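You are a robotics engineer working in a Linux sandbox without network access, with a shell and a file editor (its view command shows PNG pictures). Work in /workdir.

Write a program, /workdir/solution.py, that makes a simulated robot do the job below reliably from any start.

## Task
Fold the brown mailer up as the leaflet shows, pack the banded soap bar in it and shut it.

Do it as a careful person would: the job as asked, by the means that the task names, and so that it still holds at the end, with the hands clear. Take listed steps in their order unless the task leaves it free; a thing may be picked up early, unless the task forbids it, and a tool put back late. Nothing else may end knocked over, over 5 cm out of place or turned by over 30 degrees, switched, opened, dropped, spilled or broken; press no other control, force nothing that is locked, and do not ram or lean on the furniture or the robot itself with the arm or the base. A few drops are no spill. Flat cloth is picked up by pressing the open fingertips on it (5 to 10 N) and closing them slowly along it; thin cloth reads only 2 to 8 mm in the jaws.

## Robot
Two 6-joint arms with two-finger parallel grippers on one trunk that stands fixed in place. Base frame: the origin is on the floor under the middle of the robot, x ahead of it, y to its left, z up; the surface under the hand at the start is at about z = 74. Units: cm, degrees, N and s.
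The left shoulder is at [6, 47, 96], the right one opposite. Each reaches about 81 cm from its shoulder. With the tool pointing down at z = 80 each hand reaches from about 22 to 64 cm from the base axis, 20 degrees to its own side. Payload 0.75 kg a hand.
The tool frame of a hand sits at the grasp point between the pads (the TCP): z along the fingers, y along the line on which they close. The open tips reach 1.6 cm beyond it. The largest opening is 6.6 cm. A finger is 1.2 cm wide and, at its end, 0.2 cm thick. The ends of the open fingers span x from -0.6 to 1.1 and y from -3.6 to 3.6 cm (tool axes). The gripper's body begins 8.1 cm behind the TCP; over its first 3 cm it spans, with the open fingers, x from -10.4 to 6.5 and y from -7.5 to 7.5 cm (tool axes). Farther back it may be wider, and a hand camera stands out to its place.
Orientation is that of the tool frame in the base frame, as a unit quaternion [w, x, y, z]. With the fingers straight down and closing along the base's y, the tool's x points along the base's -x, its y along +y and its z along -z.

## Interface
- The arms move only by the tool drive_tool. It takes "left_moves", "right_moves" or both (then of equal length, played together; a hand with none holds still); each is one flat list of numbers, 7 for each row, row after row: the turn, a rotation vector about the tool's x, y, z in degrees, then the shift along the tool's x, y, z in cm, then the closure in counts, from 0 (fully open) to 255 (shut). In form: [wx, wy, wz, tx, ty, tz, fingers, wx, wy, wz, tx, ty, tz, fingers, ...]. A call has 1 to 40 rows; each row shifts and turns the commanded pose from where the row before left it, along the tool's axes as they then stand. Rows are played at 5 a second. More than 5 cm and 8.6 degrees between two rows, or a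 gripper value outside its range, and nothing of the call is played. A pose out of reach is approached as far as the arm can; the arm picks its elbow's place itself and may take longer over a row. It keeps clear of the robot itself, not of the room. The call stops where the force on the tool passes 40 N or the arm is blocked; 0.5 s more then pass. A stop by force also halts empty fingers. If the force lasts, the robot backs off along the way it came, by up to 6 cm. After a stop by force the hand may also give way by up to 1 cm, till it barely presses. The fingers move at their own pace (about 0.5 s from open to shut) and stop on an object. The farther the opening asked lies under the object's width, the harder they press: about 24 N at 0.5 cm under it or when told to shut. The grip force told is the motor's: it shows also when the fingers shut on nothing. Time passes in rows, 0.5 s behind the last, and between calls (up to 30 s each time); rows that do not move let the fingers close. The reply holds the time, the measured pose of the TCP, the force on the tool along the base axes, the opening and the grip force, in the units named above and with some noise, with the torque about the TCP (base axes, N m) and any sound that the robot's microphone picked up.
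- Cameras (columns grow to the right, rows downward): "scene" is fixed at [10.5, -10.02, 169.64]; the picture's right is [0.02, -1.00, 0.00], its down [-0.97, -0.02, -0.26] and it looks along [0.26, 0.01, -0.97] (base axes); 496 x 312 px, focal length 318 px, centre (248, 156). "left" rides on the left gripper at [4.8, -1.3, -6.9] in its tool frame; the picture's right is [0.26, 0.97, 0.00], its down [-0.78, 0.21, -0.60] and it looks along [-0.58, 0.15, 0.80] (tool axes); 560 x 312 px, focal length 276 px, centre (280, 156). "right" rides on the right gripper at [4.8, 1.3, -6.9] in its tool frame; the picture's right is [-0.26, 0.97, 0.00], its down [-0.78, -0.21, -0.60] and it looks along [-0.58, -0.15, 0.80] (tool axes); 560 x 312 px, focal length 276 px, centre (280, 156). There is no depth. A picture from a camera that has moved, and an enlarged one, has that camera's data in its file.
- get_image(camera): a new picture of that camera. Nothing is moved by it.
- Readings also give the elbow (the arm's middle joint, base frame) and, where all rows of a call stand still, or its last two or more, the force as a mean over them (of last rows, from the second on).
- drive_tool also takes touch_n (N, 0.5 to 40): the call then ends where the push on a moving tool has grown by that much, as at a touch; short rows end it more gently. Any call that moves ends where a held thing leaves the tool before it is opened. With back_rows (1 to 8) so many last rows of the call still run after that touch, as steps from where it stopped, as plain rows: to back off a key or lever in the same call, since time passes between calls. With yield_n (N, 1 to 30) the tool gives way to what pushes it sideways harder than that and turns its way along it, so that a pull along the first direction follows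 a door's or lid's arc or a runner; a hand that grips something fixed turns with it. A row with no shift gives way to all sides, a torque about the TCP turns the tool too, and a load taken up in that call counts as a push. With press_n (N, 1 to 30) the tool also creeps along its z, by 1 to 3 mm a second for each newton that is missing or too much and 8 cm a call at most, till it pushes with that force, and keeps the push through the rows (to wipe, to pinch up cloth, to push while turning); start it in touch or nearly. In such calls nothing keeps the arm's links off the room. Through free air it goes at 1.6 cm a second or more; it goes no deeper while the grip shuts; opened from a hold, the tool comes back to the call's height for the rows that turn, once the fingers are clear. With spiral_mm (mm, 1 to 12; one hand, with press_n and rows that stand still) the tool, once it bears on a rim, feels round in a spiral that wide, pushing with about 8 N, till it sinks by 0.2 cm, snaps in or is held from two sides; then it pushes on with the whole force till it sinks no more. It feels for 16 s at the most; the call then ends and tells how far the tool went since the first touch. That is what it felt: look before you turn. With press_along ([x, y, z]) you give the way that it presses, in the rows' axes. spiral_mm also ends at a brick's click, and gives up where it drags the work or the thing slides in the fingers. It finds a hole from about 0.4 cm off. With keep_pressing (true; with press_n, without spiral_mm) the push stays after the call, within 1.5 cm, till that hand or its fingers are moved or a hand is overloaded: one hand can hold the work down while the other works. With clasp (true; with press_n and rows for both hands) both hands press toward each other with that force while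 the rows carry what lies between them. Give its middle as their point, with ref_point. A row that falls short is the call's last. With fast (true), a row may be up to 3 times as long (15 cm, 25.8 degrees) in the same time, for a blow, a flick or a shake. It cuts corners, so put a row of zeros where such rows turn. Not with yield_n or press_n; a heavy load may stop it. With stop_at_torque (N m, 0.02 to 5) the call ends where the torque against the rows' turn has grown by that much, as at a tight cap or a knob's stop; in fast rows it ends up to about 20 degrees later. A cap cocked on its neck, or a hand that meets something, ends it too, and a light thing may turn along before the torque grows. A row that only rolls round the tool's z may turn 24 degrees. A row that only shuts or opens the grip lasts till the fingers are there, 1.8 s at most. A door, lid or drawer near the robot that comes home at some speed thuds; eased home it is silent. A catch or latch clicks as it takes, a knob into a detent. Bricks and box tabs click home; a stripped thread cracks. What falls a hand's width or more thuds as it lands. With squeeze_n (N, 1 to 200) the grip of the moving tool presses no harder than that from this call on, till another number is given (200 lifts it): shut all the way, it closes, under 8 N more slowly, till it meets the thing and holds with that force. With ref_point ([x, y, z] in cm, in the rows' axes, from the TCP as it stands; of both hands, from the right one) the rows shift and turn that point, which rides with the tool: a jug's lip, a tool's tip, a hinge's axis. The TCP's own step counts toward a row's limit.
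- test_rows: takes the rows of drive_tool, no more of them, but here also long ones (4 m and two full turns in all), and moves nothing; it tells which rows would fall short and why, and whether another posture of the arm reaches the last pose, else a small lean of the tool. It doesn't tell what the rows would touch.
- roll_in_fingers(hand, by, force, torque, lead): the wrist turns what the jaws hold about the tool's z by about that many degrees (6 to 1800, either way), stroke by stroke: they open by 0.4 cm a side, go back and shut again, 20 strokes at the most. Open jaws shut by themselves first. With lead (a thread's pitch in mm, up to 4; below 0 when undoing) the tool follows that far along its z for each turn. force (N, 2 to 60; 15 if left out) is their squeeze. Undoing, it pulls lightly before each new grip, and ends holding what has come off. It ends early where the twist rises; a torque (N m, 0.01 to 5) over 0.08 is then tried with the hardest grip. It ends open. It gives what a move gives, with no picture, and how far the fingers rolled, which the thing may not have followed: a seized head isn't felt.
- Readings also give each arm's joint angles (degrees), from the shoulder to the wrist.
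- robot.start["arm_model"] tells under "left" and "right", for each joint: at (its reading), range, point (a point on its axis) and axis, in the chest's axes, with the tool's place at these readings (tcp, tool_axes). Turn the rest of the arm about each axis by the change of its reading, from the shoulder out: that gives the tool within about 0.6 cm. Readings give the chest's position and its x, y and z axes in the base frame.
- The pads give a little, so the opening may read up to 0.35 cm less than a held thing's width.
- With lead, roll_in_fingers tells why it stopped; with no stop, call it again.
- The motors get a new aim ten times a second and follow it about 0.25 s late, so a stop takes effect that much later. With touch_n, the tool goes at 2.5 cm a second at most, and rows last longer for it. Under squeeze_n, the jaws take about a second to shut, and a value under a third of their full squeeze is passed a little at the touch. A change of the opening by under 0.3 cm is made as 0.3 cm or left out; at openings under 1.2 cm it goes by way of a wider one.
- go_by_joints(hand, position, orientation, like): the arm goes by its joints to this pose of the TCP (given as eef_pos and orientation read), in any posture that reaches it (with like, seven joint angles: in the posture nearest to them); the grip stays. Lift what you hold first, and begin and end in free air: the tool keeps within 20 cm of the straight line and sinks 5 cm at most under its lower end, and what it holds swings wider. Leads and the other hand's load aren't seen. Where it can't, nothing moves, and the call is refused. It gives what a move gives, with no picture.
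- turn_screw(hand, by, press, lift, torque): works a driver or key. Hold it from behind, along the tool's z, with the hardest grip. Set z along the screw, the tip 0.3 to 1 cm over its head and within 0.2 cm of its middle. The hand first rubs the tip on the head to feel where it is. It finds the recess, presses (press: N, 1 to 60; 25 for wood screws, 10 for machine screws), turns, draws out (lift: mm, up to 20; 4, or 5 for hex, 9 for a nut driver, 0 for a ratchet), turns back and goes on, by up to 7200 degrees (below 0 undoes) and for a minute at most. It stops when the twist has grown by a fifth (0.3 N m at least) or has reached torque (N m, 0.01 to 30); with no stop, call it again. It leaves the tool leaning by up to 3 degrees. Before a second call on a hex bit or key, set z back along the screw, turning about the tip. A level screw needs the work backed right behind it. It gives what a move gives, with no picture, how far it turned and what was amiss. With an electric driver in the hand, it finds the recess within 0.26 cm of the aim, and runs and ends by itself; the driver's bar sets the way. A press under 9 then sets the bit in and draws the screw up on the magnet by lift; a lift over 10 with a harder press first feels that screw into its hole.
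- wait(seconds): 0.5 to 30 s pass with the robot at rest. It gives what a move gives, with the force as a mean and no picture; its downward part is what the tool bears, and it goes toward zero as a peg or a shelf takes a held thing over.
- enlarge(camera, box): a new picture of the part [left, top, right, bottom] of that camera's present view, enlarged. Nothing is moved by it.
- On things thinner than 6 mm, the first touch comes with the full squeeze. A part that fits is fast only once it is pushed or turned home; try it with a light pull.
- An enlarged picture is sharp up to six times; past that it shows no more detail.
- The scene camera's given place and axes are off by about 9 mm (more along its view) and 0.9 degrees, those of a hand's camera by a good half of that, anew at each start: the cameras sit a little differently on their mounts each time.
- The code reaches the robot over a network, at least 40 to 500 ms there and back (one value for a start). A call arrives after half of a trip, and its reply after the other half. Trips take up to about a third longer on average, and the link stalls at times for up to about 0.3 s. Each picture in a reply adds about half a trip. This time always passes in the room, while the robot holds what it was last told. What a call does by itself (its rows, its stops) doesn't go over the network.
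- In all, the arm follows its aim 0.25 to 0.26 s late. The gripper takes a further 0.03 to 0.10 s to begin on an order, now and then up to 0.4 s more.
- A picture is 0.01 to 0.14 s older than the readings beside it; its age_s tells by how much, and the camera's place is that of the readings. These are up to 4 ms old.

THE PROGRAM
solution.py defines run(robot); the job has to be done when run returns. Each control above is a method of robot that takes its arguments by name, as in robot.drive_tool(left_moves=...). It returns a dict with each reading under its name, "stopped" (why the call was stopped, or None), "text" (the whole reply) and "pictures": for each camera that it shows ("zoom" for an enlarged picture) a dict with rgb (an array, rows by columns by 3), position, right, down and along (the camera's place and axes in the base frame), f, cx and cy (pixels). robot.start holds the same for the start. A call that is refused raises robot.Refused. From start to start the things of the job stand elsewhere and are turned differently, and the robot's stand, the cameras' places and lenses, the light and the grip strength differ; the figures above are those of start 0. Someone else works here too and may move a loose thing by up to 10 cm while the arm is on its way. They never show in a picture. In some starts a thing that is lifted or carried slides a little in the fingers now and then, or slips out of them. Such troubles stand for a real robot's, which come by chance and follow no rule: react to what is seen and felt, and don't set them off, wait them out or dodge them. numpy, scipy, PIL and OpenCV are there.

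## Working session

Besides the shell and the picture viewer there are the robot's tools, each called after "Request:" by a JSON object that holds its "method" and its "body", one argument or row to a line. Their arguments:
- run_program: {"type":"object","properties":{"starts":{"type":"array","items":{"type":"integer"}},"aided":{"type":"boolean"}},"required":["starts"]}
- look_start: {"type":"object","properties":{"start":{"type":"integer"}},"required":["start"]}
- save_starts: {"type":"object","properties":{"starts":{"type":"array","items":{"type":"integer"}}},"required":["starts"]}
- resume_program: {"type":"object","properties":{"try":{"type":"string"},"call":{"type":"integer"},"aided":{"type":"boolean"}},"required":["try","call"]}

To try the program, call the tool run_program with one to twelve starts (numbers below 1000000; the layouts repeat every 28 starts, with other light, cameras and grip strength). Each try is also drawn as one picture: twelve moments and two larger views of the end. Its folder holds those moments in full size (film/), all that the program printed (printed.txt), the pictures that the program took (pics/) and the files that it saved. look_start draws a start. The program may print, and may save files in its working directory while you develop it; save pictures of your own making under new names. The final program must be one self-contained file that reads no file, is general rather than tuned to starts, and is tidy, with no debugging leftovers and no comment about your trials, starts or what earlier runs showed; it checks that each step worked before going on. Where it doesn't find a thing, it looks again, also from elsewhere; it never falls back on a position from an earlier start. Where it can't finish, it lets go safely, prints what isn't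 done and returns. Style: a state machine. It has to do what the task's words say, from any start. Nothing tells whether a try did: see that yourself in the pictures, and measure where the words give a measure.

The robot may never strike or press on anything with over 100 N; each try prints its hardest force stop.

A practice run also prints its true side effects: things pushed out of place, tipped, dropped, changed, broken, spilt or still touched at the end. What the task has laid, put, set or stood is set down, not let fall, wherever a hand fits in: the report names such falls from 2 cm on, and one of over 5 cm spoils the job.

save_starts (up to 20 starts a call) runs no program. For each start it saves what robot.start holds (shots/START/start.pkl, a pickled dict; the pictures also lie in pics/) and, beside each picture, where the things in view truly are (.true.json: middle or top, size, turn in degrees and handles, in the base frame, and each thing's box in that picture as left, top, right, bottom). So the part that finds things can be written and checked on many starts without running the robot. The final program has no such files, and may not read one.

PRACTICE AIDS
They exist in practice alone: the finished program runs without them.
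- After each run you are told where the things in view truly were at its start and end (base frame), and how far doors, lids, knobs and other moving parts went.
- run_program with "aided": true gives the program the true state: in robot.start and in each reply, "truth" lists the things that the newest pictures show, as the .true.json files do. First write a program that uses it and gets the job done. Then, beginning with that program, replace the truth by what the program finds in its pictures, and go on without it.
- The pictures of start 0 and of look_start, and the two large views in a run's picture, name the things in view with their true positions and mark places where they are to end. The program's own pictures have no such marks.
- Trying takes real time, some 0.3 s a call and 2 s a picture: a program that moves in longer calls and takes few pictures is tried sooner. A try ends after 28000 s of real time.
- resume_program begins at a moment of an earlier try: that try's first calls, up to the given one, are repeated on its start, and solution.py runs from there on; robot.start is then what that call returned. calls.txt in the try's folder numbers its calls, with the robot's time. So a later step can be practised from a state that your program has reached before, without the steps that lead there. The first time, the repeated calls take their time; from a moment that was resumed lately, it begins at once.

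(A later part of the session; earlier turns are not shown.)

```bash
cd /workdir; cat dev/task.py
```

```text
# ---------------------------------------------------------------- handling the mailer

OTHER = {"left": "right", "right": "left"}

# Where the mailer lies for a step, so that both hands can work on it. With the work top square to the robot: (x, y, heading);
# with the top at a slant: (depth from its near edge, place along that edge, heading).
Site = namedtuple("Site", "square slanting")
PRYING = Site((35.9, 1.0, 10), (10.5, -26.0, 18))
FOLDING = Site((35.4, 1.0, 10), (10.0, -26.0, 18))
TURNED = Site((35.5, 2.5, -12), (9.5, -26.5, -3))
PACKING = Site((32.3, -2.0, 0), (8.5, -20.0, -17))
MIDDLE = Site((35.0, 0.0, 0), (9.0, -23.0, 0))


class Work:
    """Hands, eyes and mailer, and the moves that all steps share."""

    def __init__(self, robot):
        self.robot, self.hands = robot, Hands(robot)
        self.eyes, self.box = Eyes(robot, self.hands), None
        self.views, self.loose, self.taken, self.pressed = [], False, None, False

    def on(self, panel, folds, spot, R, grip=None, **more):
        """Aim at a spot of the blank, with these creases folded so far."""
        return Aim(self.box.point(*spot, panel, folds), R, grip, **more)

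    def held(self, name, tilt, bearing, roll):
        """Axes of a hand whose fingers lean by `tilt` toward the lid (bearing 0) or the mailer's far side (90)."""
        return rz(self.box.yaw) @ slanted(name, tilt, bearing, roll)

    def poke(self, panel, folds, spot, R, force=0.0, gap=0.0, finger=0, face=1):
        """Aim that puts a fingertip on the outside (face 1) or inside (-1) of a panel."""
        inward = face * self.box.frame(panel, folds)[0][:, 2]
        corner = np.clip(4 * R.T @ inward, -1, 1) * (0.6, 0.2, 0)
        return self.on(panel, folds, (*spot, CARD * (face < 0)), R, closure(gap), at=finger_tip(finger, gap) + corner, push=force * inward)

    def park(self, stance=WATCH):
        x, y, _ = self.site(MIDDLE)
        self.hands.travel({name: self.eyes.stance(name, stance, vec(x, y + 7 * s, TABLE), 35.5) for name, s in SIDE.items()})

    def look(self, *parts):
        """Take the hands away and find the mailer again, these parts newly folded."""
        for stance, reach, swing in ((LOW if self.box.folds["lid"] > 80 else WATCH, 12, 24), ((15, 40, 40), 16, 60), ((5, 90, 90), 16, 180)):
            self.park(stance)
            self.views = self.eyes.views(self.box)
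            box, fit = track(self.box, self.views, parts, reach, swing)
            self.seen(box, fit, parts)  #DEV
            if fit > 0.65:
                self.box, self.loose = box, True
                return
        raise Lost("the mailer is not seen standing on the table")

    def confirm(self):
        """Before the first touch after a look: is the mailer still where it was seen?"""
        if self.loose:
            box, fit = track(self.box, self.eyes.views(self.box), reach=11, swing=12)
            self.say("   confirm", box.place - self.box.place, round(fit, 2))  #DEV
            if fit > 0.5 and (np.abs(box.place - self.box.place) > (1.0, 1.0, 4.0)).any():
                raise Trouble("the mailer has been moved")
            self.loose = False

    def approach(self, aims, back=6.0, near=1.0, side=0.0):
        """Bring hands from afar to just short of their aims, along the fingers."""
        self.hands.travel({name: aim.but(side - back * aim.R[:, 2] + 2 * UP) for name, aim in aims.items()})
        self.hands.move({name: aim.but(-near * aim.R[:, 2]) for name, aim in aims.items()}, step=1.5)
        self.hands.settle(*aims)
        self.confirm()

    def withdraw(self, *names, back=6.0, up=2.0):
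        ways = {}
        for name in names:
            aim = self.hands[name].aim.but(push=(0, 0, 0))
            ways[name] = [aim.but(-0.6 * aim.R[:, 2]), aim.but(-back * aim.R[:, 2] + up * UP)]
        self.hands.move(ways, step=1.5)

    def let_go(self, name, gap=3.0, back=5.0):
        aim = self.hands[name].aim.but(push=(0, 0, 0))
        self.hands.move({name: [aim, aim.but(grip=closure(gap))]}, free=False, dwell=2)
        self.withdraw(name, back=back)

    def hold(self, name, aim, force=20.0, side=0.0):
        """Hold the mailer down with shut fingertips."""
        self.approach({name: aim}, side=side)
        self.hands.move({name: [aim, aim.but(push=(0, 0, -force))]}, step=0.5, free=False)

    def hold_floor(self, name, x, y, R):
        """With the lid up, the hand comes from the front, so that it nudges the lid back and does not land on its edge."""
        self.hold(name, Aim(self.box.point(x, y, CARD), R, SHUT), side=self.box.way(-3.2 * (self.box.folds["back"] > 80), 0, 0))

    def hold_left_wall(self, tilt=72):
        """Nudge the tray into line with both fingertips, then hold it down by its left wall, just clear of the lid."""
        hands, R = self.hands, self.held("left", tilt, 90, 90)

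        def aim(y, z):
            return Aim(self.box.point(-1.0, y, z), R, closure(5.2), at=TIP - (0.6 * np.sign(R[2, 0]), 0, 0))
        wall, nudge = 8.97 + 0.5 * cos(tilt), 0.6
        self.approach({"left": aim(wall + 0.8, 5.3)}, near=0.0)
        hands.move({"left": aim(wall - nudge, 5.3)}, step=0.4, free=False, dwell=2)
        self.box.centre += self.box.way(0, hands["left"].miss() @ self.box.way(0, 1, 0) - nudge, 0)
        hands.move({"left": [aim(wall + 0.4, 5.3), aim(wall + 0.4, 6.4), aim(8.62, 6.4)]}, step=0.8)
        hands.settle("left")
        hands.move({"left": [aim(8.62, 5.8), aim(8.62, 5.8).but(push=-12 * UP)]}, step=0.5, free=False)

    def leave_left_wall(self):
        aim = self.hands["left"].aim.but(push=(0, 0, 0))
        self.hands.move({"left": [aim, aim.but(0.5 * UP), aim.but(self.box.way(0, 6, 3))]}, step=1.5)

    def together(self, name, way, step=1.0, brace=0.85):
        """Move a hand that works on the mailer, while the hand that holds it down pushes back."""
        holder = self.hands[OTHER[name]].aim
        braced = [holder.but(push=holder.push * UP - brace * aim.push * (1, 1, 0)) for aim in way]
        self.hands.move({name: way, OTHER[name]: braced}, step=step, free=False)

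    def shut_on_card(self, name, aim):
        self.hands.move({name: aim}, step=0.8, free=False, dwell=3)
        if not 0.05 < self.hands[name].gap < 0.6:
            raise Trouble(f"the {name} hand did not get hold of the card")

    def pinch_front(self, name, y, slant=0.0, camera=1, depth=3.0):
        """Take the standing front wall by its faces at `y`, the hand slanting out to its own side."""
        box, upright = self.box, {"front": 89}
        axes = box.frame("front", upright)[0]
        R = tool_axes(axes @ vec(cos(slant), -SIDE[name] * sin(slant), 0), axes @ vec(0, camera * SIDE[name], 0))
        pinch = self.on("front", upright, (depth - 10.6, y, CARD / 2), R, SHUT)
        self.approach({name: pinch.but(box.way(-3.5 * cos(box.folds["front"]), 0, 0), grip=closure(4.5))}, near=0.0)
        self.shut_on_card(name, pinch)
        return pinch

    def tip_up(self, name, pinch, pivots, angle):
        """Tip the mailer about two of its corners; gives the way back."""
        first, second = (self.box.point(*corner, 0) for corner in pivots)
        way = []
        for share in np.linspace(0, 1, 4):
            swing = turn(unit(second - first) * angle * share)
            way.append(pinch.but(point=first + swing @ (pinch.point - first) + 0.4 * share * UP, R=swing @ pinch.R))
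        self.hands.move({name: way}, step=0.6, free=False, dwell=2)
        return way[::-1]

    def drag(self, place):
        """Press a fingertip of each hand on the flat blank and draw it to a place."""
        box, hands = self.box, self.hands
        halfway = vec(*place[:2], box.yaw + 0.3 * (place[2] - box.yaw))
        spots, axes = {}, {}
        for name, s in SIDE.items():
            spots[name] = min(((x, 10.5 * s, CARD) for x in (-3.5, 0, 3.5, 7.5)), key=lambda spot: abs(box.point(*spot)[0] - 35))
            leans = [slanted(name, tilt, 80, 0) for tilt in (12, 22, 32, 42)]
            beyond = box.point(*spots[name]) + (1.5, -1.5 * s, 2)
            axes[name] = next((R for R in leans if hands[name].reaches(Aim(beyond, R))), leans[-1])

        def aims(where, force=0.0):
            return {name: Aim(Mailer(*where).point(*spots[name]), axes[name], SHUT, push=-force * UP) for name in HANDS}
        self.approach(aims(box.place))
        hands.move(aims(box.place), step=0.5, free=False)
        way = [aims(where, 9) for where in [*np.linspace(box.place, halfway, 4), *np.linspace(halfway, place, 4)[1:]]]
        hands.move({name: [both[name] for both in way] for name in HANDS}, step=0.6, free=False, dwell=2)
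        lead = dict.fromkeys(HANDS, np.zeros(3))
        for _ in range(4):
            short = {name: (aim.point - hands[name].where()) * (1, 1, 0) for name, aim in way[-1].items()}
            if max(map(np.linalg.norm, short.values())) < 0.3:
                break
            lead = {name: lead[name] + short[name] for name in HANDS}
            hands.move({name: aim.but(lead[name]) for name, aim in way[-1].items()}, step=0.6, free=False, dwell=2)
        hands.move(way[-1], free=False)
        self.box = Mailer(*place, box.folds)
        self.withdraw(*HANDS)

    def slide(self, name, place):
        """Slide the mailer over the table with the hand that holds it."""
        aim, box = self.hands[name].aim, self.box
        way = []
        for x, y, yaw in np.linspace(box.place, place, 5):
            R = rz(yaw - box.yaw)
            way.append(aim.but(point=vec(x, y, TABLE) + R @ (aim.point - box.centre), R=R @ aim.R))
        self.hands.move({name: way}, step=0.8, free=False)
        self.box = Mailer(*place, box.folds)

    def site(self, site):
        """Place and heading of a working site, shifted sideways with the free part of the work top."""
        top = self.eyes.top
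        if not top:
            return vec(*site.square)
        (u, v, heading), usual = (site.square, 23.5) if top.angle < 20 else (vec(top.near, 0, 0) + site.slanting, -2.5)
        x, y, _ = rz(top.angle) @ vec(u, v + np.interp(top.left - usual, (-7, 0, 5), (-5.6, 0, 2)), 0)
        return vec(x, y, heading)

    def bring_to(self, place, exactly=False):
        """Move the mailer to where both hands can work on it, unless it is there."""
        overhung = self.box.folds["tuck"] > 30 and self.box.folds["lid"] > -15
        for slack in (0.5 if exactly else 1.0, 1.0, 1.5, 2.0):
            if (np.abs((self.box.place - place) @ rz(self.eyes.top.angle)) < (slack + overhung) * vec(1.0, 1.6, 4.0)).all():
                return
            if self.box.folds["front"] < 45:
                self.drag(place)
            elif overhung:
                self.hold_left_wall(tilt=60)
                self.slide("left", place)
                self.leave_left_wall()
            else:
                name = "left" if self.box.centre[1] > -5 else "right"
                self.pinch_front(name, 3.0 * SIDE[name], 26, -1, 1.5 if self.box.locked("right outer") else 3.0)    # above the soap
                self.slide(name, place)
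                self.let_go(name, back=8)
            self.look("front", "back")
        raise Trouble("the mailer does not stay where it is put")

    def set_back(self):
        """Put the soap bar down where it was taken, if it is still in the hand."""
        taken, self.taken = self.taken, None
        if taken and self.hands["right"].gap > 2:
            height = max(self.hands["right"].where(TIP)[2] - taken.point[2], 0)
            self.hands.travel({"right": taken.but(height * UP)})
            self.hands.move({"right": taken}, step=1.0, free=False)

    def back_off(self):
        """After a step that went wrong: open both hands and draw them out along their fingers."""
        hands, waiting = self.hands, list(HANDS)
        for step in (hands.slacken, self.set_back):
            with suppress(Trouble):
                step()
        for name in HANDS * 2:
            with suppress(Trouble):
                if name in waiting:
                    hands.move({name: hands[name].aim.but(grip=closure(hands[name].gap + 3))}, free=False, dwell=3, squeeze_n=200)
                    if hands[name].where(TIP)[2] < TABLE + 21:
                        self.withdraw(name, back=7, up=3)
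                    waiting.remove(name)
        with suppress(Trouble):
            self.park()
        hands.agree()


# ---------------------------------------------------------------- the steps

# How the hand is held while it turns an ear: (ear's angle, lean, bearing, roll)
EAR_HANDS = {
    "left back ear": ((-20, 42, 105, -120), (20, 42, 92, -135), (90, 46, 90, -180), (138, 50, 88, -192)),
    "right back ear": ((-20, 46, 80, 60), (90, 46, 75, 60), (140, 48, 70, 62)),
    "left front ear": ((-20, 14, 100, -180), (138, 18, 100, -180)),
    "right front ear": ((-20, 14, 50, -80), (90, 15, 75, -90), (140, 20, 95, -90)),
}
# Where and how the other hand holds the floor down meanwhile: (x, y, lean, bearing, roll)
EAR_HOLDS = {"left": (-0.8, 3.6, 15, 75, -180), "right": (-1.0, -2.5, 20, 52, -90)}
# Folds from which on an ear counts as folded in, and a wing as turned far enough to be crimped
EAR_IN, WING_TURNED = {"front": 45, "back": 65}, 38


def spring_back(peak):
    """The angle that a crease keeps after it was folded so far."""
    return 0.62 * peak - 5.5 * np.sign(peak)


class Job(Work):
    """The leaflet's steps. Card springs back, so each crease is folded well past where it is to stay."""

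    def survey(self):
        """Find the flat blank, and learn from it where the hands and cameras truly are."""
        eyes, hands = self.eyes, self.hands
        aside = {name: Aim((32, 2 + 30 * s, 94), DOWN, OPEN) for name, s in SIDE.items()}

        def blank(view, guess=Mailer(36, -2, 0), swing=180):
            return follow(search(guess, [view], 21, swing, 1.5), [view])[0]
        hands.travel(aside)
        view = eyes.scene_view(vec(40, -2, TABLE), 34)
        box = before = blank(view)
        if not locate_camera(view, box):
            self.park()
            box = blank(eyes.hand_view("left"))
            hands.travel(aside)
            before = blank(eyes.scene_view(box.point(5, 0, 0), 23), box, 12)
        sightings = {}
        for name in HANDS:
            sightings[name] = eyes.sightings(name, box)
            hands.travel({name: aside[name]})
            view = eyes.scene_view(box.point(5, 0, 0), 23)
            again = blank(view, before, 36)
            self.say("   survey", box.place, before.place, again.place, len(sightings[name]))  #DEV
            if len(sightings[name]) < 7:
                raise Trouble("the flat blank was not seen well enough")
            if np.linalg.norm(again.centre - before.centre) > 1.0:
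                raise Trouble("the blank has been moved")
        box = eyes.calibrate(box, sightings)
        self.say("   calibrated", box.place, [len(sightings[name]) for name in HANDS])  #DEV
        if locate_camera(view, box):
            eyes.scene.pose = view.pose
< truncated lines 287-578 >
...nds.travel({"right": before.but(-8 * before.R[:, 2])})
        hands.move({"right": before})
        self.together("right", [aim(a, 1.5) for a in np.linspace(0, peak, 7)], step=1.2)
        self.robot.wait(seconds=3)
        self.note("opened", "right")  #DEV
        self.together("right", [aim(a) for a in np.linspace(peak + 10, -15, 4)], step=2.5)
        box.folds["lid"] = spring_back(peak)
        self.withdraw("right")
        self.let_go("left", back=8)

    def sight_soap(self):
        """Find the soap bar from afar, then look at it closely from above."""
        hands, eyes = self.hands, self.eyes
        soap = find_soap([eyes.scene_view(eyes.top.point(18, 42), 26)]) or find_soap(self.views[:1])
        places = [soap.centre] if soap else []
        for target in places + [eyes.top.point(depth, across) for depth in (10, 24) for across in (51, 39)]:
            for _ in range(3):
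                hands.travel({"right": eyes.stance("right", (8, 45, 0), target + 2 * UP, 27)})
                soap = find_soap([eyes.hand_view("right")])
                self.say("   soap", soap, self.soap())  #DEV
                if not soap:
                    break
                if soap.miss < 0.25 and np.linalg.norm(soap.centre - target) < 3:
                    return soap
                target = soap.centre
        raise Trouble("the soap bar is not in sight")

    def take_soap(self, soap):
        """Lift the soap bar just off the table; gives how the hand leans on it."""
        hands = self.hands
        point, upright = soap.centre + 1.1 * UP, rz(soap.yaw) @ DOWN
        take = Aim(point, hands["right"].leaned(point, upright), closure(soap.size[1] + 1.1))
        hands.travel({"right": take.but(11 * UP)})
        hands.move({"right": take.but((soap.size[2] + 0.2) * UP)}, step=1.5)
        hands.settle("right")
        if not soap_in_place(soap, self.eyes.hand_view("right")):
            raise Trouble("the soap bar has been moved")
        hands.move({"right": take}, step=0.8)
        self.taken = take.but(grip=SHUT)
        hands.move({"right": self.taken}, free=False, dwell=6, squeeze_n=14)
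        self.carry_soap(soap, [self.taken.but(1.5 * UP)], step=0.8)
        return rotvec(upright.T @ take.R)

    def carry_soap(self, soap, way, **options):
        self.hands.move({"right": way}, **options)
        self.say("   gap", self.hands["right"].gap)  #DEV
        if abs(self.hands["right"].gap - soap.size[1]) > 0.5:
            raise Trouble("the soap bar is not between the fingers")

    def pack_soap(self):
        """Carry the soap bar low to the tray, lift it over the side wall and set it down on the floor."""
        box, hands = self.box, self.hands
        soap = self.sight_soap()
        tilt = np.clip(self.take_soap(soap), -24, 24)                # with more, the camera would meet the side wall
        put = Aim(box.point(0, abs(tilt[1]) / 20, CARD + 1.1), rz(box.yaw + 90) @ DOWN @ turn(tilt), SHUT)
        beside = put.but(box.way(-1, -21, 1.3))
        self.carry_soap(soap, [beside.but(R=self.taken.R), beside])
        self.loose = True
        self.confirm()
        self.carry_soap(soap, [put.but(box.way(-1, -17.5, 3)), put.but(box.way(-1, -16, 7.2)), put.but(box.way(-1, -5, 7.2)), put.but(6.8 * UP)], step=1.5)
        hands.settle("right")
        self.carry_soap(soap, [put.but(0.8 * UP)], step=1.0)
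        hands.move({"right": put.but(push=(0, 0, -4))}, step=0.3, free=False)
        self.note("down", "right")  #DEV
        self.taken = None
        hands.move({"right": put.but(grip=closure(5.7))}, free=False, dwell=3, squeeze_n=200)
        hands.move({"right": [put.but(6.5 * UP, grip=None), put.but(box.way(-1, -22, 9), grip=None)]}, step=1.5)

    # -- the lid

    def flap_grip(self, name, panel, angle, grip=SHUT):
        """Aim of a hand that holds the tuck flap or a wing by its faces."""
        s, folds = SIDE[name], {panel: angle}
        spot, slant, camera = ((23.0, 3.8 * s), 60, 1) if panel == "tuck" else ((14.8, 9.7 * s), 63, -1)
        axes = self.box.frame(panel, folds)[0]
        R = tool_axes(axes @ vec(-cos(slant), -s * sin(slant), 0), axes @ vec(camera, 0, 0))
        return self.on(panel, folds, (*spot, CARD / 2), R, grip)

    def take_flap(self, name, panel):
        angle = self.box.folds[panel]
        self.approach({name: self.flap_grip(name, panel, angle, closure(5.0))}, near=0.0)
        self.shut_on_card(name, self.flap_grip(name, panel, angle))

    def twist(self, name, panel, peak):
        """Turn a held flap about its crease, and ease it back."""
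        box, hands, rest = self.box, self.hands, spring_back(peak) - 2
        hands.move({name: [self.flap_grip(name, panel, a) for a in np.linspace(box.folds[panel], peak, 12)]}, step=1.2, free=False)
        self.robot.wait(seconds=3)
        self.note("twisted", name)  #DEV
        hands.move({name: [self.flap_grip(name, panel, a) for a in np.linspace(peak, rest, 5)]}, step=2.0, free=False)
        box.folds[panel] = rest

    def crimp(self, name):
        """Push a half-folded wing over with one finger, squeeze it onto the lid and let it spring back."""
        box, hands, s, panel = self.box, self.hands, SIDE[name], f"{name} wing"
        lid, lever = box.frame("lid")[0], 3.1
        R = tool_axes(lid @ vec(-sin(18), -s * cos(18), 0), -lid[:, 0])
        finger = int(np.sign(R[:, 1] @ lid[:, 2]))

        def aim(angle, force=0.0):
            gap = lever * sin(max(angle, 90)) + np.interp(angle, (95, 115), (1.5, 0.5))
            return self.poke(panel, {panel: angle}, (15.2, s * (7.72 + lever)), R, 0, gap, finger).but(push=-force * s * lid[:, 1])

        def jaws(gap):
            return self.on("lid", {}, (15.2, s * (7.72 - lever), gap / 2), R, closure(gap))
        begin = min(box.folds[panel], 60)
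        self.approach({name: aim(begin - 25)}, back=2.5, near=0.0)
        hands.move({name: [aim(a, 4) for a in np.linspace(begin, 130, 7)]}, step=0.8, free=False)
        hands.move({name: [aim(150, 2), jaws(1.1)]}, step=0.8, free=False)
        self.robot.wait(seconds=3)
        self.note("crimped", name)  #DEV
        hands.move({name: [jaws(4.5), jaws(FULL_GAP).but(-0.5 * lid[:, 2])]}, step=0.5, free=False)
        box.folds[panel] = 94
        self.withdraw(name, back=7, up=0)

    def fold_tuck(self):
        """The tuck flap stays short of square, so that it springs against the front wall and keeps the lid shut."""
        self.take_flap("left", "left wing")
        self.take_flap("right", "tuck")
        self.twist("right", "tuck", 120)
        self.let_go("right")
        self.let_go("left")

    def turn_wings(self):
        for name in HANDS:
            self.take_flap(name, f"{name} wing")
        for name in HANDS:
            if self.box.folds[f"{name} wing"] < WING_TURNED:
                self.twist(name, f"{name} wing", 100)
        for name in HANDS:
            self.let_go(name)

    def fold_wing(self, name):
        other = OTHER[name]
        self.take_flap(other, f"{other} wing")
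        self.crimp(name)
        self.let_go(other, back=7)

    def lower_lid(self):
        """Push the lid over from behind, so that it comes to rest leaning forward."""
        box, hands = self.box, self.hands

        def aim(lid, force=0.0):
            R = self.held("right", np.interp(lid, (-40, 50), (55, 40)), np.interp(lid, (-40, 50), (108, 100)), 0)
            return self.poke("lid", {"lid": lid}, (18.8, -2.5), R, force)
        self.hold_left_wall()
        begin = box.folds["lid"]
        hands.travel({"right": aim(begin - 14).but(box.way(0, -11, 1))})
        hands.move({"right": aim(begin - 14)}, step=1.5)
        hands.move({"right": [aim(a, 1.2) for a in np.linspace(begin, 60, 9)]}, step=1.2, free=False)
        self.robot.wait(seconds=2)
        self.note("lowered", "right", "left")  #DEV
        hands.move({"right": [aim(a) for a in (45, 30, 12)]}, step=1.5, free=False)
        box.folds["lid"] = 24
        hands.move({"right": aim(12).but(6 * UP)})
        self.leave_left_wall()

    def astride(self, lid, tuck=None, front=3.2, force=0.0, drive=0.0, tilt=0.0):
        """Aim of the right hand with one fingertip on the lid and the other on the tuck flap, or open if `tuck` is None."""
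        box, folds = self.box, {"lid": lid, "tuck": tuck or 180 - lid}
        rear, sideways = box.point(17.9, 1.5, 0, "lid", folds), box.way(0, 1, 0)
        across = rear - box.point(20.6 + front, 1.5, 0, "tuck", folds) if tuck else FULL_GAP * box.way(cos(tilt), 0, sin(tilt))
        gap, R = np.linalg.norm(across), tool_axes(cos(20) * cross(sideways, unit(across)) + sin(20) * sideways, -sideways)
        return Aim(rear, R, closure(gap), at=finger_tip(int(np.sign(R[:, 1] @ across)), gap) - (0.5, 0, 0),
                   push=force * box.frame("lid", folds)[0][:, 2] + box.way(drive, 0, 0))

    def bear_on_lid(self, way, leeway):
        self.hands.move({"right": way}, step=0.5, free=False, dwell=2)
        self.note("bear", "right", "left")  #DEV
        if np.linalg.norm(self.hands["right"].miss()) > leeway:
            raise Trouble("the lid does not come down")

    def tuck_in(self):
        """Pinch the tuck flap in while the lid comes down, till it is behind the front wall."""
        self.hold_left_wall()
        lid, tuck = min(self.box.folds["lid"] + 5, 50), min(self.box.folds["tuck"], 90)
        self.approach({"right": self.astride(lid, tuck)}, back=3.0)
        self.bear_on_lid([self.astride(lid, tuck), self.astride(max(lid, 42), tuck + 6, force=2)], 2.0)
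        pinch = np.linspace((max(lid, 44), tuck + 14, 1.0), (54, 113, 3.4), 5)
        self.bear_on_lid([self.astride(a, t, force=2, drive=drive) for a, t, drive in pinch], 2.0)
        down = [self.astride(a, 113, front, force=2, drive=3) for a, front in ((58, 3.2), (63, 3.0), (68, 2.5), (72, 2.0))]
        self.bear_on_lid([*down, self.astride(74, force=3)], 2.5)
        self.leave_left_wall()

    def shut_lid(self):
        """Tuck the flap in, unless it is in, and press the lid home."""
        lid, self.pressed = self.box.folds["lid"], False
        if lid < 60 or self.box.folds["tuck"] < 80:
            self.tuck_in()
        else:
            self.approach({"right": self.astride(min(lid - 6, 78))})
        self.bear_on_lid([self.astride(80, force=4), self.astride(90, force=5, tilt=-5), self.astride(90, force=16, tilt=-5)], 2.0)
        self.robot.wait(seconds=3)
        self.pressed = self.hands["right"].miss()[2] < 0.6
        self.box.folds.update(lid=91, tuck=88)
        self.withdraw("right")
        self.robot.wait(seconds=5)


# ---------------------------------------------------------------- the state machine

State = namedtuple("State", "task place act parts done needs", defaults=[()])
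TRIES = 7


def folded(**ranges):
    """Test that these panels' folds lie within their ranges."""
    return lambda job: all(low <= job.box.folds[panel.replace("_", " ")] <= high for panel, (low, high) in ranges.items())


def ears_state(side):
    ears = {f"{side} {wall} ear": (least, 130) for wall, least in EAR_IN.items()}
    return State(f"fold the {side} ears in", FOLDING, lambda job: job.fold_ears(side), ["front", "back", *ears], folded(**ears))


def side_states(side, place):
    def raised(job):
        outer, top, inner = (job.box.folds[panel] for panel in side_folds(side, *LOCKED))
        return outer + 0.3 * (top + inner) > 30
    return [State(f"raise the {side} wall", place, lambda job: job.raise_side(side), [f"{side} outer", "front"], raised, [f"fold the {side} ears in"]),
            State(f"roll the {side} wall in", place, lambda job: job.fold_side(side), [side, "front", "back"],
                  lambda job: job.box.locked(f"{side} outer"), [f"raise the {side} wall"])]


def wing_state(side):
    return State(f"fold the {side} wing", PACKING, lambda job: job.fold_wing(side), ["lid", f"{side} wing"],
                 folded(**{f"{side} wing": (82, 120)}), ["turn the wings in"])


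STATES = {state.task: state for state in (
    State("find the flat mailer", None, Job.survey, [], lambda job: True),
    State("lift the front wall", PRYING, Job.lift_front, ["front"], folded(front=(17, 110))),
    State("fold the front wall up", FOLDING, Job.fold_front, ["front"], folded(front=(62, 110)), ["lift the front wall"]),
    State("raise the back wall", FOLDING, Job.raise_back, ["front", "back", "lid"], folded(back=(60, 110))),
    State("crease the back wall", FOLDING, Job.crease_back, ["back", "lid", "left back ear", "right back ear"],
          folded(back=(78, 110)), ["raise the back wall"]),
    ears_state("left"),
    ears_state("right"),
    *side_states("left", FOLDING),
    *side_states("right", TURNED),
    State("open the lid wide", None, Job.open_lid, ["lid"], folded(lid=(-60, -33))),
    State("pack the soap bar", PACKING, Job.pack_soap, ["lid"], lambda job: soap_inside(job.box, job.views)),
    State("fold the tuck flap", PACKING, Job.fold_tuck, ["lid", "tuck"], folded(tuck=(52, 90))),
    State("turn the wings in", PACKING, Job.turn_wings, ["lid", "left wing", "right wing"],
          folded(left_wing=(WING_TURNED, 120), right_wing=(WING_TURNED, 120))),
    wing_state("right"),
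    wing_state("left"),
    State("bring the lid forward", PACKING, Job.lower_lid, ["lid"], folded(lid=(10, 120))),
    State("shut the lid", PACKING, Job.shut_lid, ["closure"], lambda job: job.pressed and job.box.folds["lid"] > 86, ["bring the lid forward"]),
)}


def attempt(job, state, tries):
    """One go at a state: put the mailer in place, act, look; tells whether the state's work is seen done."""
    try:
        if state.place is not None:
            job.bring_to(job.site(state.place), exactly=tries > 2)
        state.act(job)
        job.look(*state.parts)
    except (Trouble, job.robot.Refused) as trouble:
        print(f"{state.task}: {trouble}")
        job.say("TROUBLE", state.task, trouble)  #DEV
        job.note("trouble", force=True)  #DEV
        job.back_off()
        if not job.box:
            return False
        job.look(*state.parts)
    return state.done(job)


def work_through(job, agenda):
    """Take the states in turn. One that fails is tried again, after those before it whose work has come undone."""
    tries = Counter()
    while agenda and tries[agenda[0]] < TRIES:
        state = STATES[agenda[0]]
        job.begin(state.task, tries[state.task])  #DEV
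        tries[state.task] += 1
        if attempt(job, state, tries[state.task]):
            del agenda[0]
        else:
            agenda[:0] = [task for task in state.needs if not STATES[task].done(job)]


def run(robot):
    job, agenda = Job(robot), list(STATES)
    try:
        work_through(job, agenda)
    except (Lost, Trouble, robot.Refused) as trouble:
        print(trouble)
        with suppress(Trouble, robot.Refused):
            job.back_off()
    print("not done: " + ", ".join(agenda) if agenda else "the soap bar is packed and the mailer is shut")
```

```bash
cd /workdir; sed -n '285,580p' dev/task.py
```

```text
        if locate_camera(view, box):
            eyes.scene.pose = view.pose
        scene = eyes.scene_view(box.centre, 60)
        self.park()
        eyes.top, self.box = find_top(scene, [scene, *eyes.views(box)]), box
        self.anchor()  #DEV
        self.say("   top", eyes.top)  #DEV

    # -- front and back walls

    def pad(self, along, camera):
        """Axes of an open hand whose outer pad faces the front wall's edge, and which finger that is."""
        out = self.box.way(-1, 0, 0)
        edge = cross(out, UP) * camera
        R = turn(4 * cross(UP, out)) @ tool_axes(-UP * cos(along) - edge * sin(along), edge)
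        return R, int(np.sign(R[:, 1] @ out))

    def lift_front(self):
        """Seat a pad on the table against the front wall's edge, and lift the edge by friction."""
        box, top, push = self.box, 44, 8.0
        (R, finger), y = self.pad(0, -1), 2.3 if box.centre[1] < -1.5 or self.eyes.top.angle > 20 else -2.3

        def aim(angle, off=0.0, force=0.0, up=0.0):
            axes = box.frame("front", {"front": angle})[0]
            return self.on("front", {"front": angle}, (-10.6 - off, y, 0), R, closure(5.0), at=finger_tip(finger, 5.0),
                           push=force * axes[:, 0] + up * axes[:, 2])
        self.hold_behind_front(2.1, y)
        self.approach({"right": aim(0, 0.5)})
        seat = [aim(0, 0.5), aim(0, 0.5, 0, -7), aim(0, 0, 0, -7), aim(0, 0, 3, -7), aim(0, 0, 6, -7), aim(0, 0, 6, -13), aim(0, 0, push, -13)]
        self.together("right", seat, step=0.4, brace=1.0)
        lift = [aim(a, 0, np.interp(a, (25, 42), (push, 7)), 4.5) for a in np.linspace(2, top, 8)]
        self.together("right", [aim(0, 0, push)] + lift, step=0.5, brace=1.0)
        self.note("pried", "right", "left")  #DEV
        self.together("right", [aim(top, 0, 4), aim(top), aim(top, 1.5)])
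        box.folds["front"] = 30
        self.withdraw(*HANDS)

    def sweep_front(self, begin):
        """Push the lifted front wall over, with a pad behind its edge, and let it spring back."""
        box, hands = self.box, self.hands
        (R, finger), overlap = self.pad(15, -1), 1.1

        def aim(angle, off=0.0, load=0.0):
            gap, axes = np.interp(angle, (30, 100), (5.0, 2.5)), box.frame("front", {"front": angle})[0]
            result = self.on("front", {"front": angle}, (-10.6 + (angle > 90) * overlap, -4.5, 0), R, closure(gap), at=finger_tip(finger, gap))
            result.point += box.way(-off, 0, 0) - (angle <= 90) * overlap * UP
            result.point[2] = max(result.point[2], TABLE + 0.35)
            result.push = load * (5 * axes[:, 2] + np.interp(angle, (20, 50), (6.0, 1.5)) * axes[:, 0])
            return result
        clear = aim(begin, 1.5)
        if np.linalg.norm(hands["right"].where() - clear.point) > 8:
            hands.travel({"right": clear.but((overlap + 3) * UP)})
        hands.move({"right": [clear.but((overlap + 1) * UP), clear]}, step=1.5)
        self.together("right", [aim(begin), aim(begin + 1, 0, 1)] + [aim(a, 0, 1) for a in np.linspace(begin + 8, 143, 9)], step=1.5)
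        self.robot.wait(seconds=3)
        self.note("swept", "right")  #DEV
        self.together("right", [aim(a) for a in np.linspace(138, 76, 5)] + [aim(76, 1.5), aim(76, 1.5).but((overlap + 2) * UP)], step=2.5)
        box.folds["front"] = 76

    def hold_behind_front(self, x, y):
        self.hold("left", Aim(self.box.point(x, y, CARD), self.box.axes(lean(-25, -26), (-0.55, -0.83, 0)), SHUT), 22)

    def fold_front(self):
        self.hold_behind_front(3.4, -1.0 + 2.0 * (self.box.centre[1] < -1.5))
        self.sweep_front(min(self.box.folds["front"] - 2, 60))
        self.withdraw(*HANDS)

    def hold_right_flap(self):
        self.hold_floor("right", -2, -13.9, self.held("right", 35, 90, 0))

    def raise_back(self):
        """Tip the blank by its front wall, slip a finger under the lid and lift the back wall with it."""
        box, hands = self.box, self.hands

        def fork(angle, load=0.0):
            folds = {"back": min(angle, 140), "lid": min(angle / 3, 10) * load + max(angle - 140, 0)}
            R = rz(np.interp(angle, (12, 27, 100), (19, 10, -20))) @ self.held("left", 54, 90, np.interp(angle, (12, 27), (28, 18)))
            edge = np.interp(angle, (50, 90), (1, 0))
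            return self.on("tuck", folds, (22.8, 5 + 2.3 * edge, 0), R, OPEN, at=finger_tip(1) + vec(0.7 * (1 - edge), 0, -2.5 * edge),
                           push=load * 1.6 * box.frame("lid", folds)[0][:, 2])
        flat, begin = box.folds["back"] < 10, max(box.folds["back"] - 4, 8.2)
        under = fork(begin)
        hands.travel({"left": under.but(box.way(0, 4.5, 5))})
        hands.move({"left": under.but(box.way(0, 4.5, 0))})
        hands.settle("left")
        if flat:
            lower = self.tip_up("right", self.pinch_front("right", 5.5, 16), ((4.6, -20.4), (24.5, -7.0)), 10)
            hands.move({"left": under}, step=1.5)
            hands.move({"right": lower}, step=0.8, free=False)
            self.let_go("right")
            self.hold_floor("right", -1.0, 1.0, box.axes(lean(5, 12), (0, -1, 0)))
            self.together("left", [fork(a, 1) for a in np.linspace(10, 62, 6)], step=1.5)
            self.together("left", [fork(a) for a in np.linspace(55, 26, 4)], step=2.5)
            self.withdraw("right", back=7)
            self.note("half", "left")  #DEV
        self.hold_right_flap()
        if not flat:
            hands.move({"left": under}, step=1.5)
        self.together("left", [fork(a, 1) for a in np.linspace(32 if flat else begin + 6, 80, 5)], step=1.5)
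        self.together("left", [fork(a, 1) for a in np.linspace(90, 143, 6)], step=1.5)
        self.robot.wait(seconds=3)
        self.note("143", "left")  #DEV
        self.together("left", [fork(a) for a in np.linspace(135, 70, 6)], step=2.5)
        box.folds.update(back=77, lid=4)
        self.withdraw(*HANDS)

    def crease_back(self):
        """Lay the back wall over and press it down, so that it stays upright."""
        box, hands = self.box, self.hands
        self.hold_right_flap()

        def aim(angle, x, force=0.0, bend=2.0):
            R = self.held("left", np.interp(angle, (95, 136), (42, 16)), np.interp(angle, (95, 136), (99, 110)), 0)
            return self.poke("back" if x < 10.65 else "lid", {"back": angle, "lid": bend}, (x, 1.5), R, force)
        behind = aim(min(box.folds["back"] - 14, 62), 21.5)
        hands.travel({"left": [behind.but(box.way(0, 14, 5)), behind.but(4 * UP)]})
        hands.move({"left": behind})
        over = [aim(a, 21.5, 1.5, 6) for a in np.linspace(80, 136, 6)]
        self.together("left", over + [aim(138, 17, 2, 6), aim(139, 13, 3, 4), aim(140, 9.5, 5)], step=1.5)
        press = aim(151, 9.5, 10.5)
        self.together("left", [press.but(push=press.push * (0.6, 0.6, 1.1))], step=0.5)
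        self.robot.wait(seconds=10)
        self.note("pressed", "left")  #DEV
        way = [aim(140, 9.5), aim(136, 13), aim(132, 17), aim(128, 21.5)] + [aim(a, 21.5) for a in np.linspace(115, 75, 4)]
        self.together("left", way, step=2.5)
        hands.move({"left": way[-1].but(box.way(1, 0, 6))})
        box.folds.update({"back": 88, "left back ear": -20, "right back ear": -20})
        self.withdraw("right")

    # -- ears and side walls

    def fold_ear(self, name, panel):
        table = np.array(EAR_HANDS[panel], float)
        spot = (7.4 if "back" in panel else -7.4, 12.1 * SIDE[name])

        def aim(angle, force=0.0):
            R = self.held(name, *(np.interp(angle, table[:, 0], table[:, i]) for i in (1, 2, 3)))
            return self.poke(panel, {panel: angle}, spot, R, force)
        begin = min(self.box.folds[panel], 0)
        clear = 1.8 if "back" in panel else -0.8 - 4 * cos(self.box.folds["front"])    # the wall leans out over the ear
        self.approach({name: aim(begin - 19).but(self.box.way(clear, 0, 0))}, near=0.0)
        self.together(name, [aim(a, 1.8) for a in np.linspace(begin, 142, 12)], step=0.8)
        self.robot.wait(seconds=3)
        self.note(panel, name)  #DEV
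        self.together(name, [aim(a) for a in np.linspace(128, 60, 5)], step=1.5)
        self.box.folds[panel] = 82
        self.withdraw(name)

    def fold_ears(self, name):
        box, other = self.box, OTHER[name]
        x, y, *stance = EAR_HOLDS[other]
        self.hold_floor(other, x, y, self.held(other, *stance))
        back, front = f"{name} back ear", f"{name} front ear"
        if box.folds[back] < EAR_IN["back"]:
            self.fold_ear(name, back)
        if box.folds[front] < EAR_IN["front"]:
            self.hands.travel({name: Aim(box.point(-3, 20 * SIDE[name], 14), self.held(name, *EAR_HANDS[front][0][1:]))})
            self.fold_ear(name, front)
        self.withdraw(other)

    def right_back_wall(self, name):
        """Push the lid from behind till it is upright: short of that the ear stands too high, past it the wing is in the way."""
        box, hands, s = self.box, self.hands, SIDE[name]
        R = self.held(name, 45, 100, 0)

        def aim(angle, force=0.0):
            return self.poke("lid", {"back": angle, "lid": 2}, (19.5, 5 * s), R, force)
        hands.travel({name: aim(60).but(box.way(0, 11 * s, 2))})
        hands.move({name: aim(60)})
        self.together(name, [aim(78, 1), aim(90, 1)], step=1.2)
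        self.together(name, [aim(75)], step=1.2)
        hands.move({name: aim(72).but(box.way(0, 11 * s, 2))})
        self.note("left it", name)  #DEV
        box.folds["back"] = 87

    def hold_front(self, name):
        """Keep the front wall upright and the mailer down; gives the aim of the pinch."""
        pinch = self.pinch_front(name, 3.0 * SIDE[name], 26, -1)
        self.hands.move({name: pinch.but(push=(0, 0, -14))}, free=False)
        return pinch

    def raise_side(self, name):
        """Tip the mailer, slip a finger under the side flap and lift the outer wall."""
        box, hands, other, s = self.box, self.hands, OTHER[name], SIDE[name]

        def fork(angle, load=0.0):
            bend = min(angle / 4, 12) * load
            folds, R = side_folds(name, angle, bend, bend), self.held(name, np.interp(angle, (20, 90), (55, 42)), 95, 0)
            finger, edge = int(np.sign(R[:, 1] @ box.way(0, s, 0))), np.interp(angle, (25, 50), (1, 0))
            return self.on(f"{name} inner", folds, (-1, s * (18.4 + 2 * edge), 0), R, OPEN, at=finger_tip(finger) - 2.5 * edge * UP,
                           push=load * 1.8 * box.frame(f"{name} inner", folds)[0][:, 2])
        pinch, under = self.pinch_front(other, -3.0 * s, 26, -1), fork(25)
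        hands.travel({name: under.but(box.way(0, 3.5 * s, 6))})
        hands.move({name: under.but(box.way(0, 3.5 * s, 0))})
        hands.settle(name)
        pivot = 8.97 if box.folds[f"{other} outer"] > 45 else 20.4
        rise = 6.6 - box.point(0, 20.4 * s, 0, f"{name} inner")[2] + TABLE
        lower = self.tip_up(other, pinch, ((-4.6 * s, -pivot * s), (4.6 * s, -pivot * s)), np.degrees(max(rise, 0) / (20.4 + pivot)))
        hands.move({name: under}, step=1.5)
        self.note("under", name, other)  #DEV
        hands.move({other: lower + [pinch.but(push=(0, 0, -20))]}, step=0.8, free=False)
        self.together(name, [fork(a, 1) for a in np.linspace(25, 93, 7)], step=1.2)
        self.robot.wait(seconds=2)
        self.note("raised", name)  #DEV
        self.together(name, [fork(a) for a in np.linspace(85, 42, 4)], step=2.5)
        box.folds.update(side_folds(name, 50, 5, 3))
        self.withdraw(name, back=5, up=0)
        self.let_go(other, back=8)

    def roll_side(self, name):
        """Push the inner wall over the ears with one finger, till the open jaws stand astride the whole wall."""
        box, hands, s = self.box, self.hands, SIDE[name]

        def axes(tilt):
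            early = np.interp(tilt, (12, 18), (0, 1))
            R = box.axes(lean(8 - 7 * early, -s * tilt), (1, 0.2 * s * early, 0))
            return R, int(np.sign(R[:, 1] @ box.way(0, s, 0)))

        def inner(angle, curl, tilt, force, y=19.2):
            (R, finger), x = axes(tilt), np.interp(curl, (80, 135), (-3.0, -1.1))    # at first the camera has to pass in front of the lid
            return self.poke(f"{name} inner", side_folds(name, angle, curl / 2, curl / 2), (x, y * s), R, force, FULL_GAP, -finger)

        def outer(angle, x, y, tilt, gap):
            R, finger = axes(tilt)
            return self.poke(f"{name} outer", {f"{name} outer": angle}, (x, y * s), R, 2, gap, finger)
        raised, curled = min(box.folds[f"{name} outer"], 65), box.folds[f"{name} top"] + box.folds[f"{name} inner"]
        if curled < 75:
            y = np.interp(curled, (35, 60), (19.2, 17.6))
            way = [inner(raised, min(curled, 10), 20, 1, y), inner((raised + 88) / 2, curled + 5, 20, 1.5, y), inner(88, curled + 15, 18, 2, y)]
            later = (96, 35, 14), (95, 55, 10), (92, 80, 6), (91, 100, 3), (90, 120, 0), (90, 140, 0)
            way += [inner(angle, curl, tilt, 3) for angle, curl, tilt in later if curl > curled + 15]
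        else:                                                                        # it was rolled before, and has sprung open
            way = [outer(angle, -3.0, 13.9, 22, FULL_GAP) for angle in np.linspace(raised, 91, 4)]
            way += [outer(91, -3.0, 13.9, 22, 4.4), outer(91, -2.0, 13.0, 0, 4.2), outer(90, -1.1, 11.4, 0, 3.0)]
        behind = way[0].but(box.way(0, 3.0 * s, 0) + 0.5 * UP, push=(0, 0, 0))
        hands.travel({name: behind.but(box.way(0, 2 * s, 6))})
        hands.move({name: behind})
        self.together(name, way, step=0.8)
        self.note("rolled", name)  #DEV

    def latch_side(self, name):
        """Squeeze the wall flat, lifting the tab over the floor, then draw the tab down till it clicks into its slot."""
        box, hands, arm = self.box, self.hands, self.hands[name]
        squeeze = Aim(box.point(-1.1, 8.5 * SIDE[name], 2.6), box.axes(lean(8, 0), (1, 0, 0)), SHUT)
        hands.clicks = 0
        for _ in range(4):
            hands.move({name: squeeze.but(-0.4 * UP, grip=closure(2.0))}, step=0.4, free=False, squeeze_n=200)
            hands.move({name: squeeze}, free=False, dwell=5)
            self.note("squeezed", name)  #DEV
            if arm.gap < 0.55:
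                raise Trouble(f"the {name} wall is not between the fingers")
            if arm.gap > 1.1:
                hands.move({name: squeeze.but(0.3 * UP, push=5 * UP)}, step=0.3, free=False, dwell=3)
                hands.move({name: squeeze}, step=0.3, free=False)
                self.note("lifted", name)  #DEV
            hands.move({name: squeeze}, free=False, dwell=3, squeeze_n=11)
            for depth in (0.8, 1.4):
                if arm.gap < 1.3 and not hands.clicks:
                    hands.move({name: squeeze.but(-depth * UP, push=-12 * depth * UP)}, step=0.3, free=False, dwell=2)
            hands.move({name: Aim(arm.where(TIP), squeeze.R, SHUT)}, free=False, squeeze_n=200)
            self.note("latched", name)  #DEV
            if hands.clicks:
                box.folds.update(locked_folds(name))
                return
        raise Trouble(f"the {name} tab did not click")

    def fold_side(self, name):
        box, other = self.box, OTHER[name]
        self.hold_front(other)
        if not box.locked(f"{other} outer"):
            self.right_back_wall(name)
        self.roll_side(name)
        self.latch_side(name)
        self.let_go(other, back=8)
        if name == "left":
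            self.slide(name, self.site(TURNED))
        self.let_go(name, gap=4.0, back=8)

    # -- packing

    def open_lid(self):
        """Push the lid back, so that it stays out of the way."""
        box, hands, peak = self.box, self.hands, -80

        def aim(angle, force=0.0):
            R = self.held("right", np.interp(-angle, (0, 60), (55, 45)), 5, 0)
            return self.poke("lid", {"lid": angle}, (19.6, -3.5), R, force, face=-1)
        pinch = self.pinch_front("left", 3.0, 26, -1)
        if (np.abs(box.place - self.site(PACKING)) > (0.5, 0.5, 2.0)).any():
            self.slide("left", self.site(PACKING))
            box, pinch = self.box, hands["left"].aim
        hands.move({"left": pinch.but(push=(0, 0, -14))}, free=False)
        before = aim(20)
        hands.travel({"right": before.but(-8 * before.R[:, 2])})
        hands.move({"right": before})
        self.together("right", [aim(a, 1.5) for a in np.linspace(0, peak, 7)], step=1.2)
```

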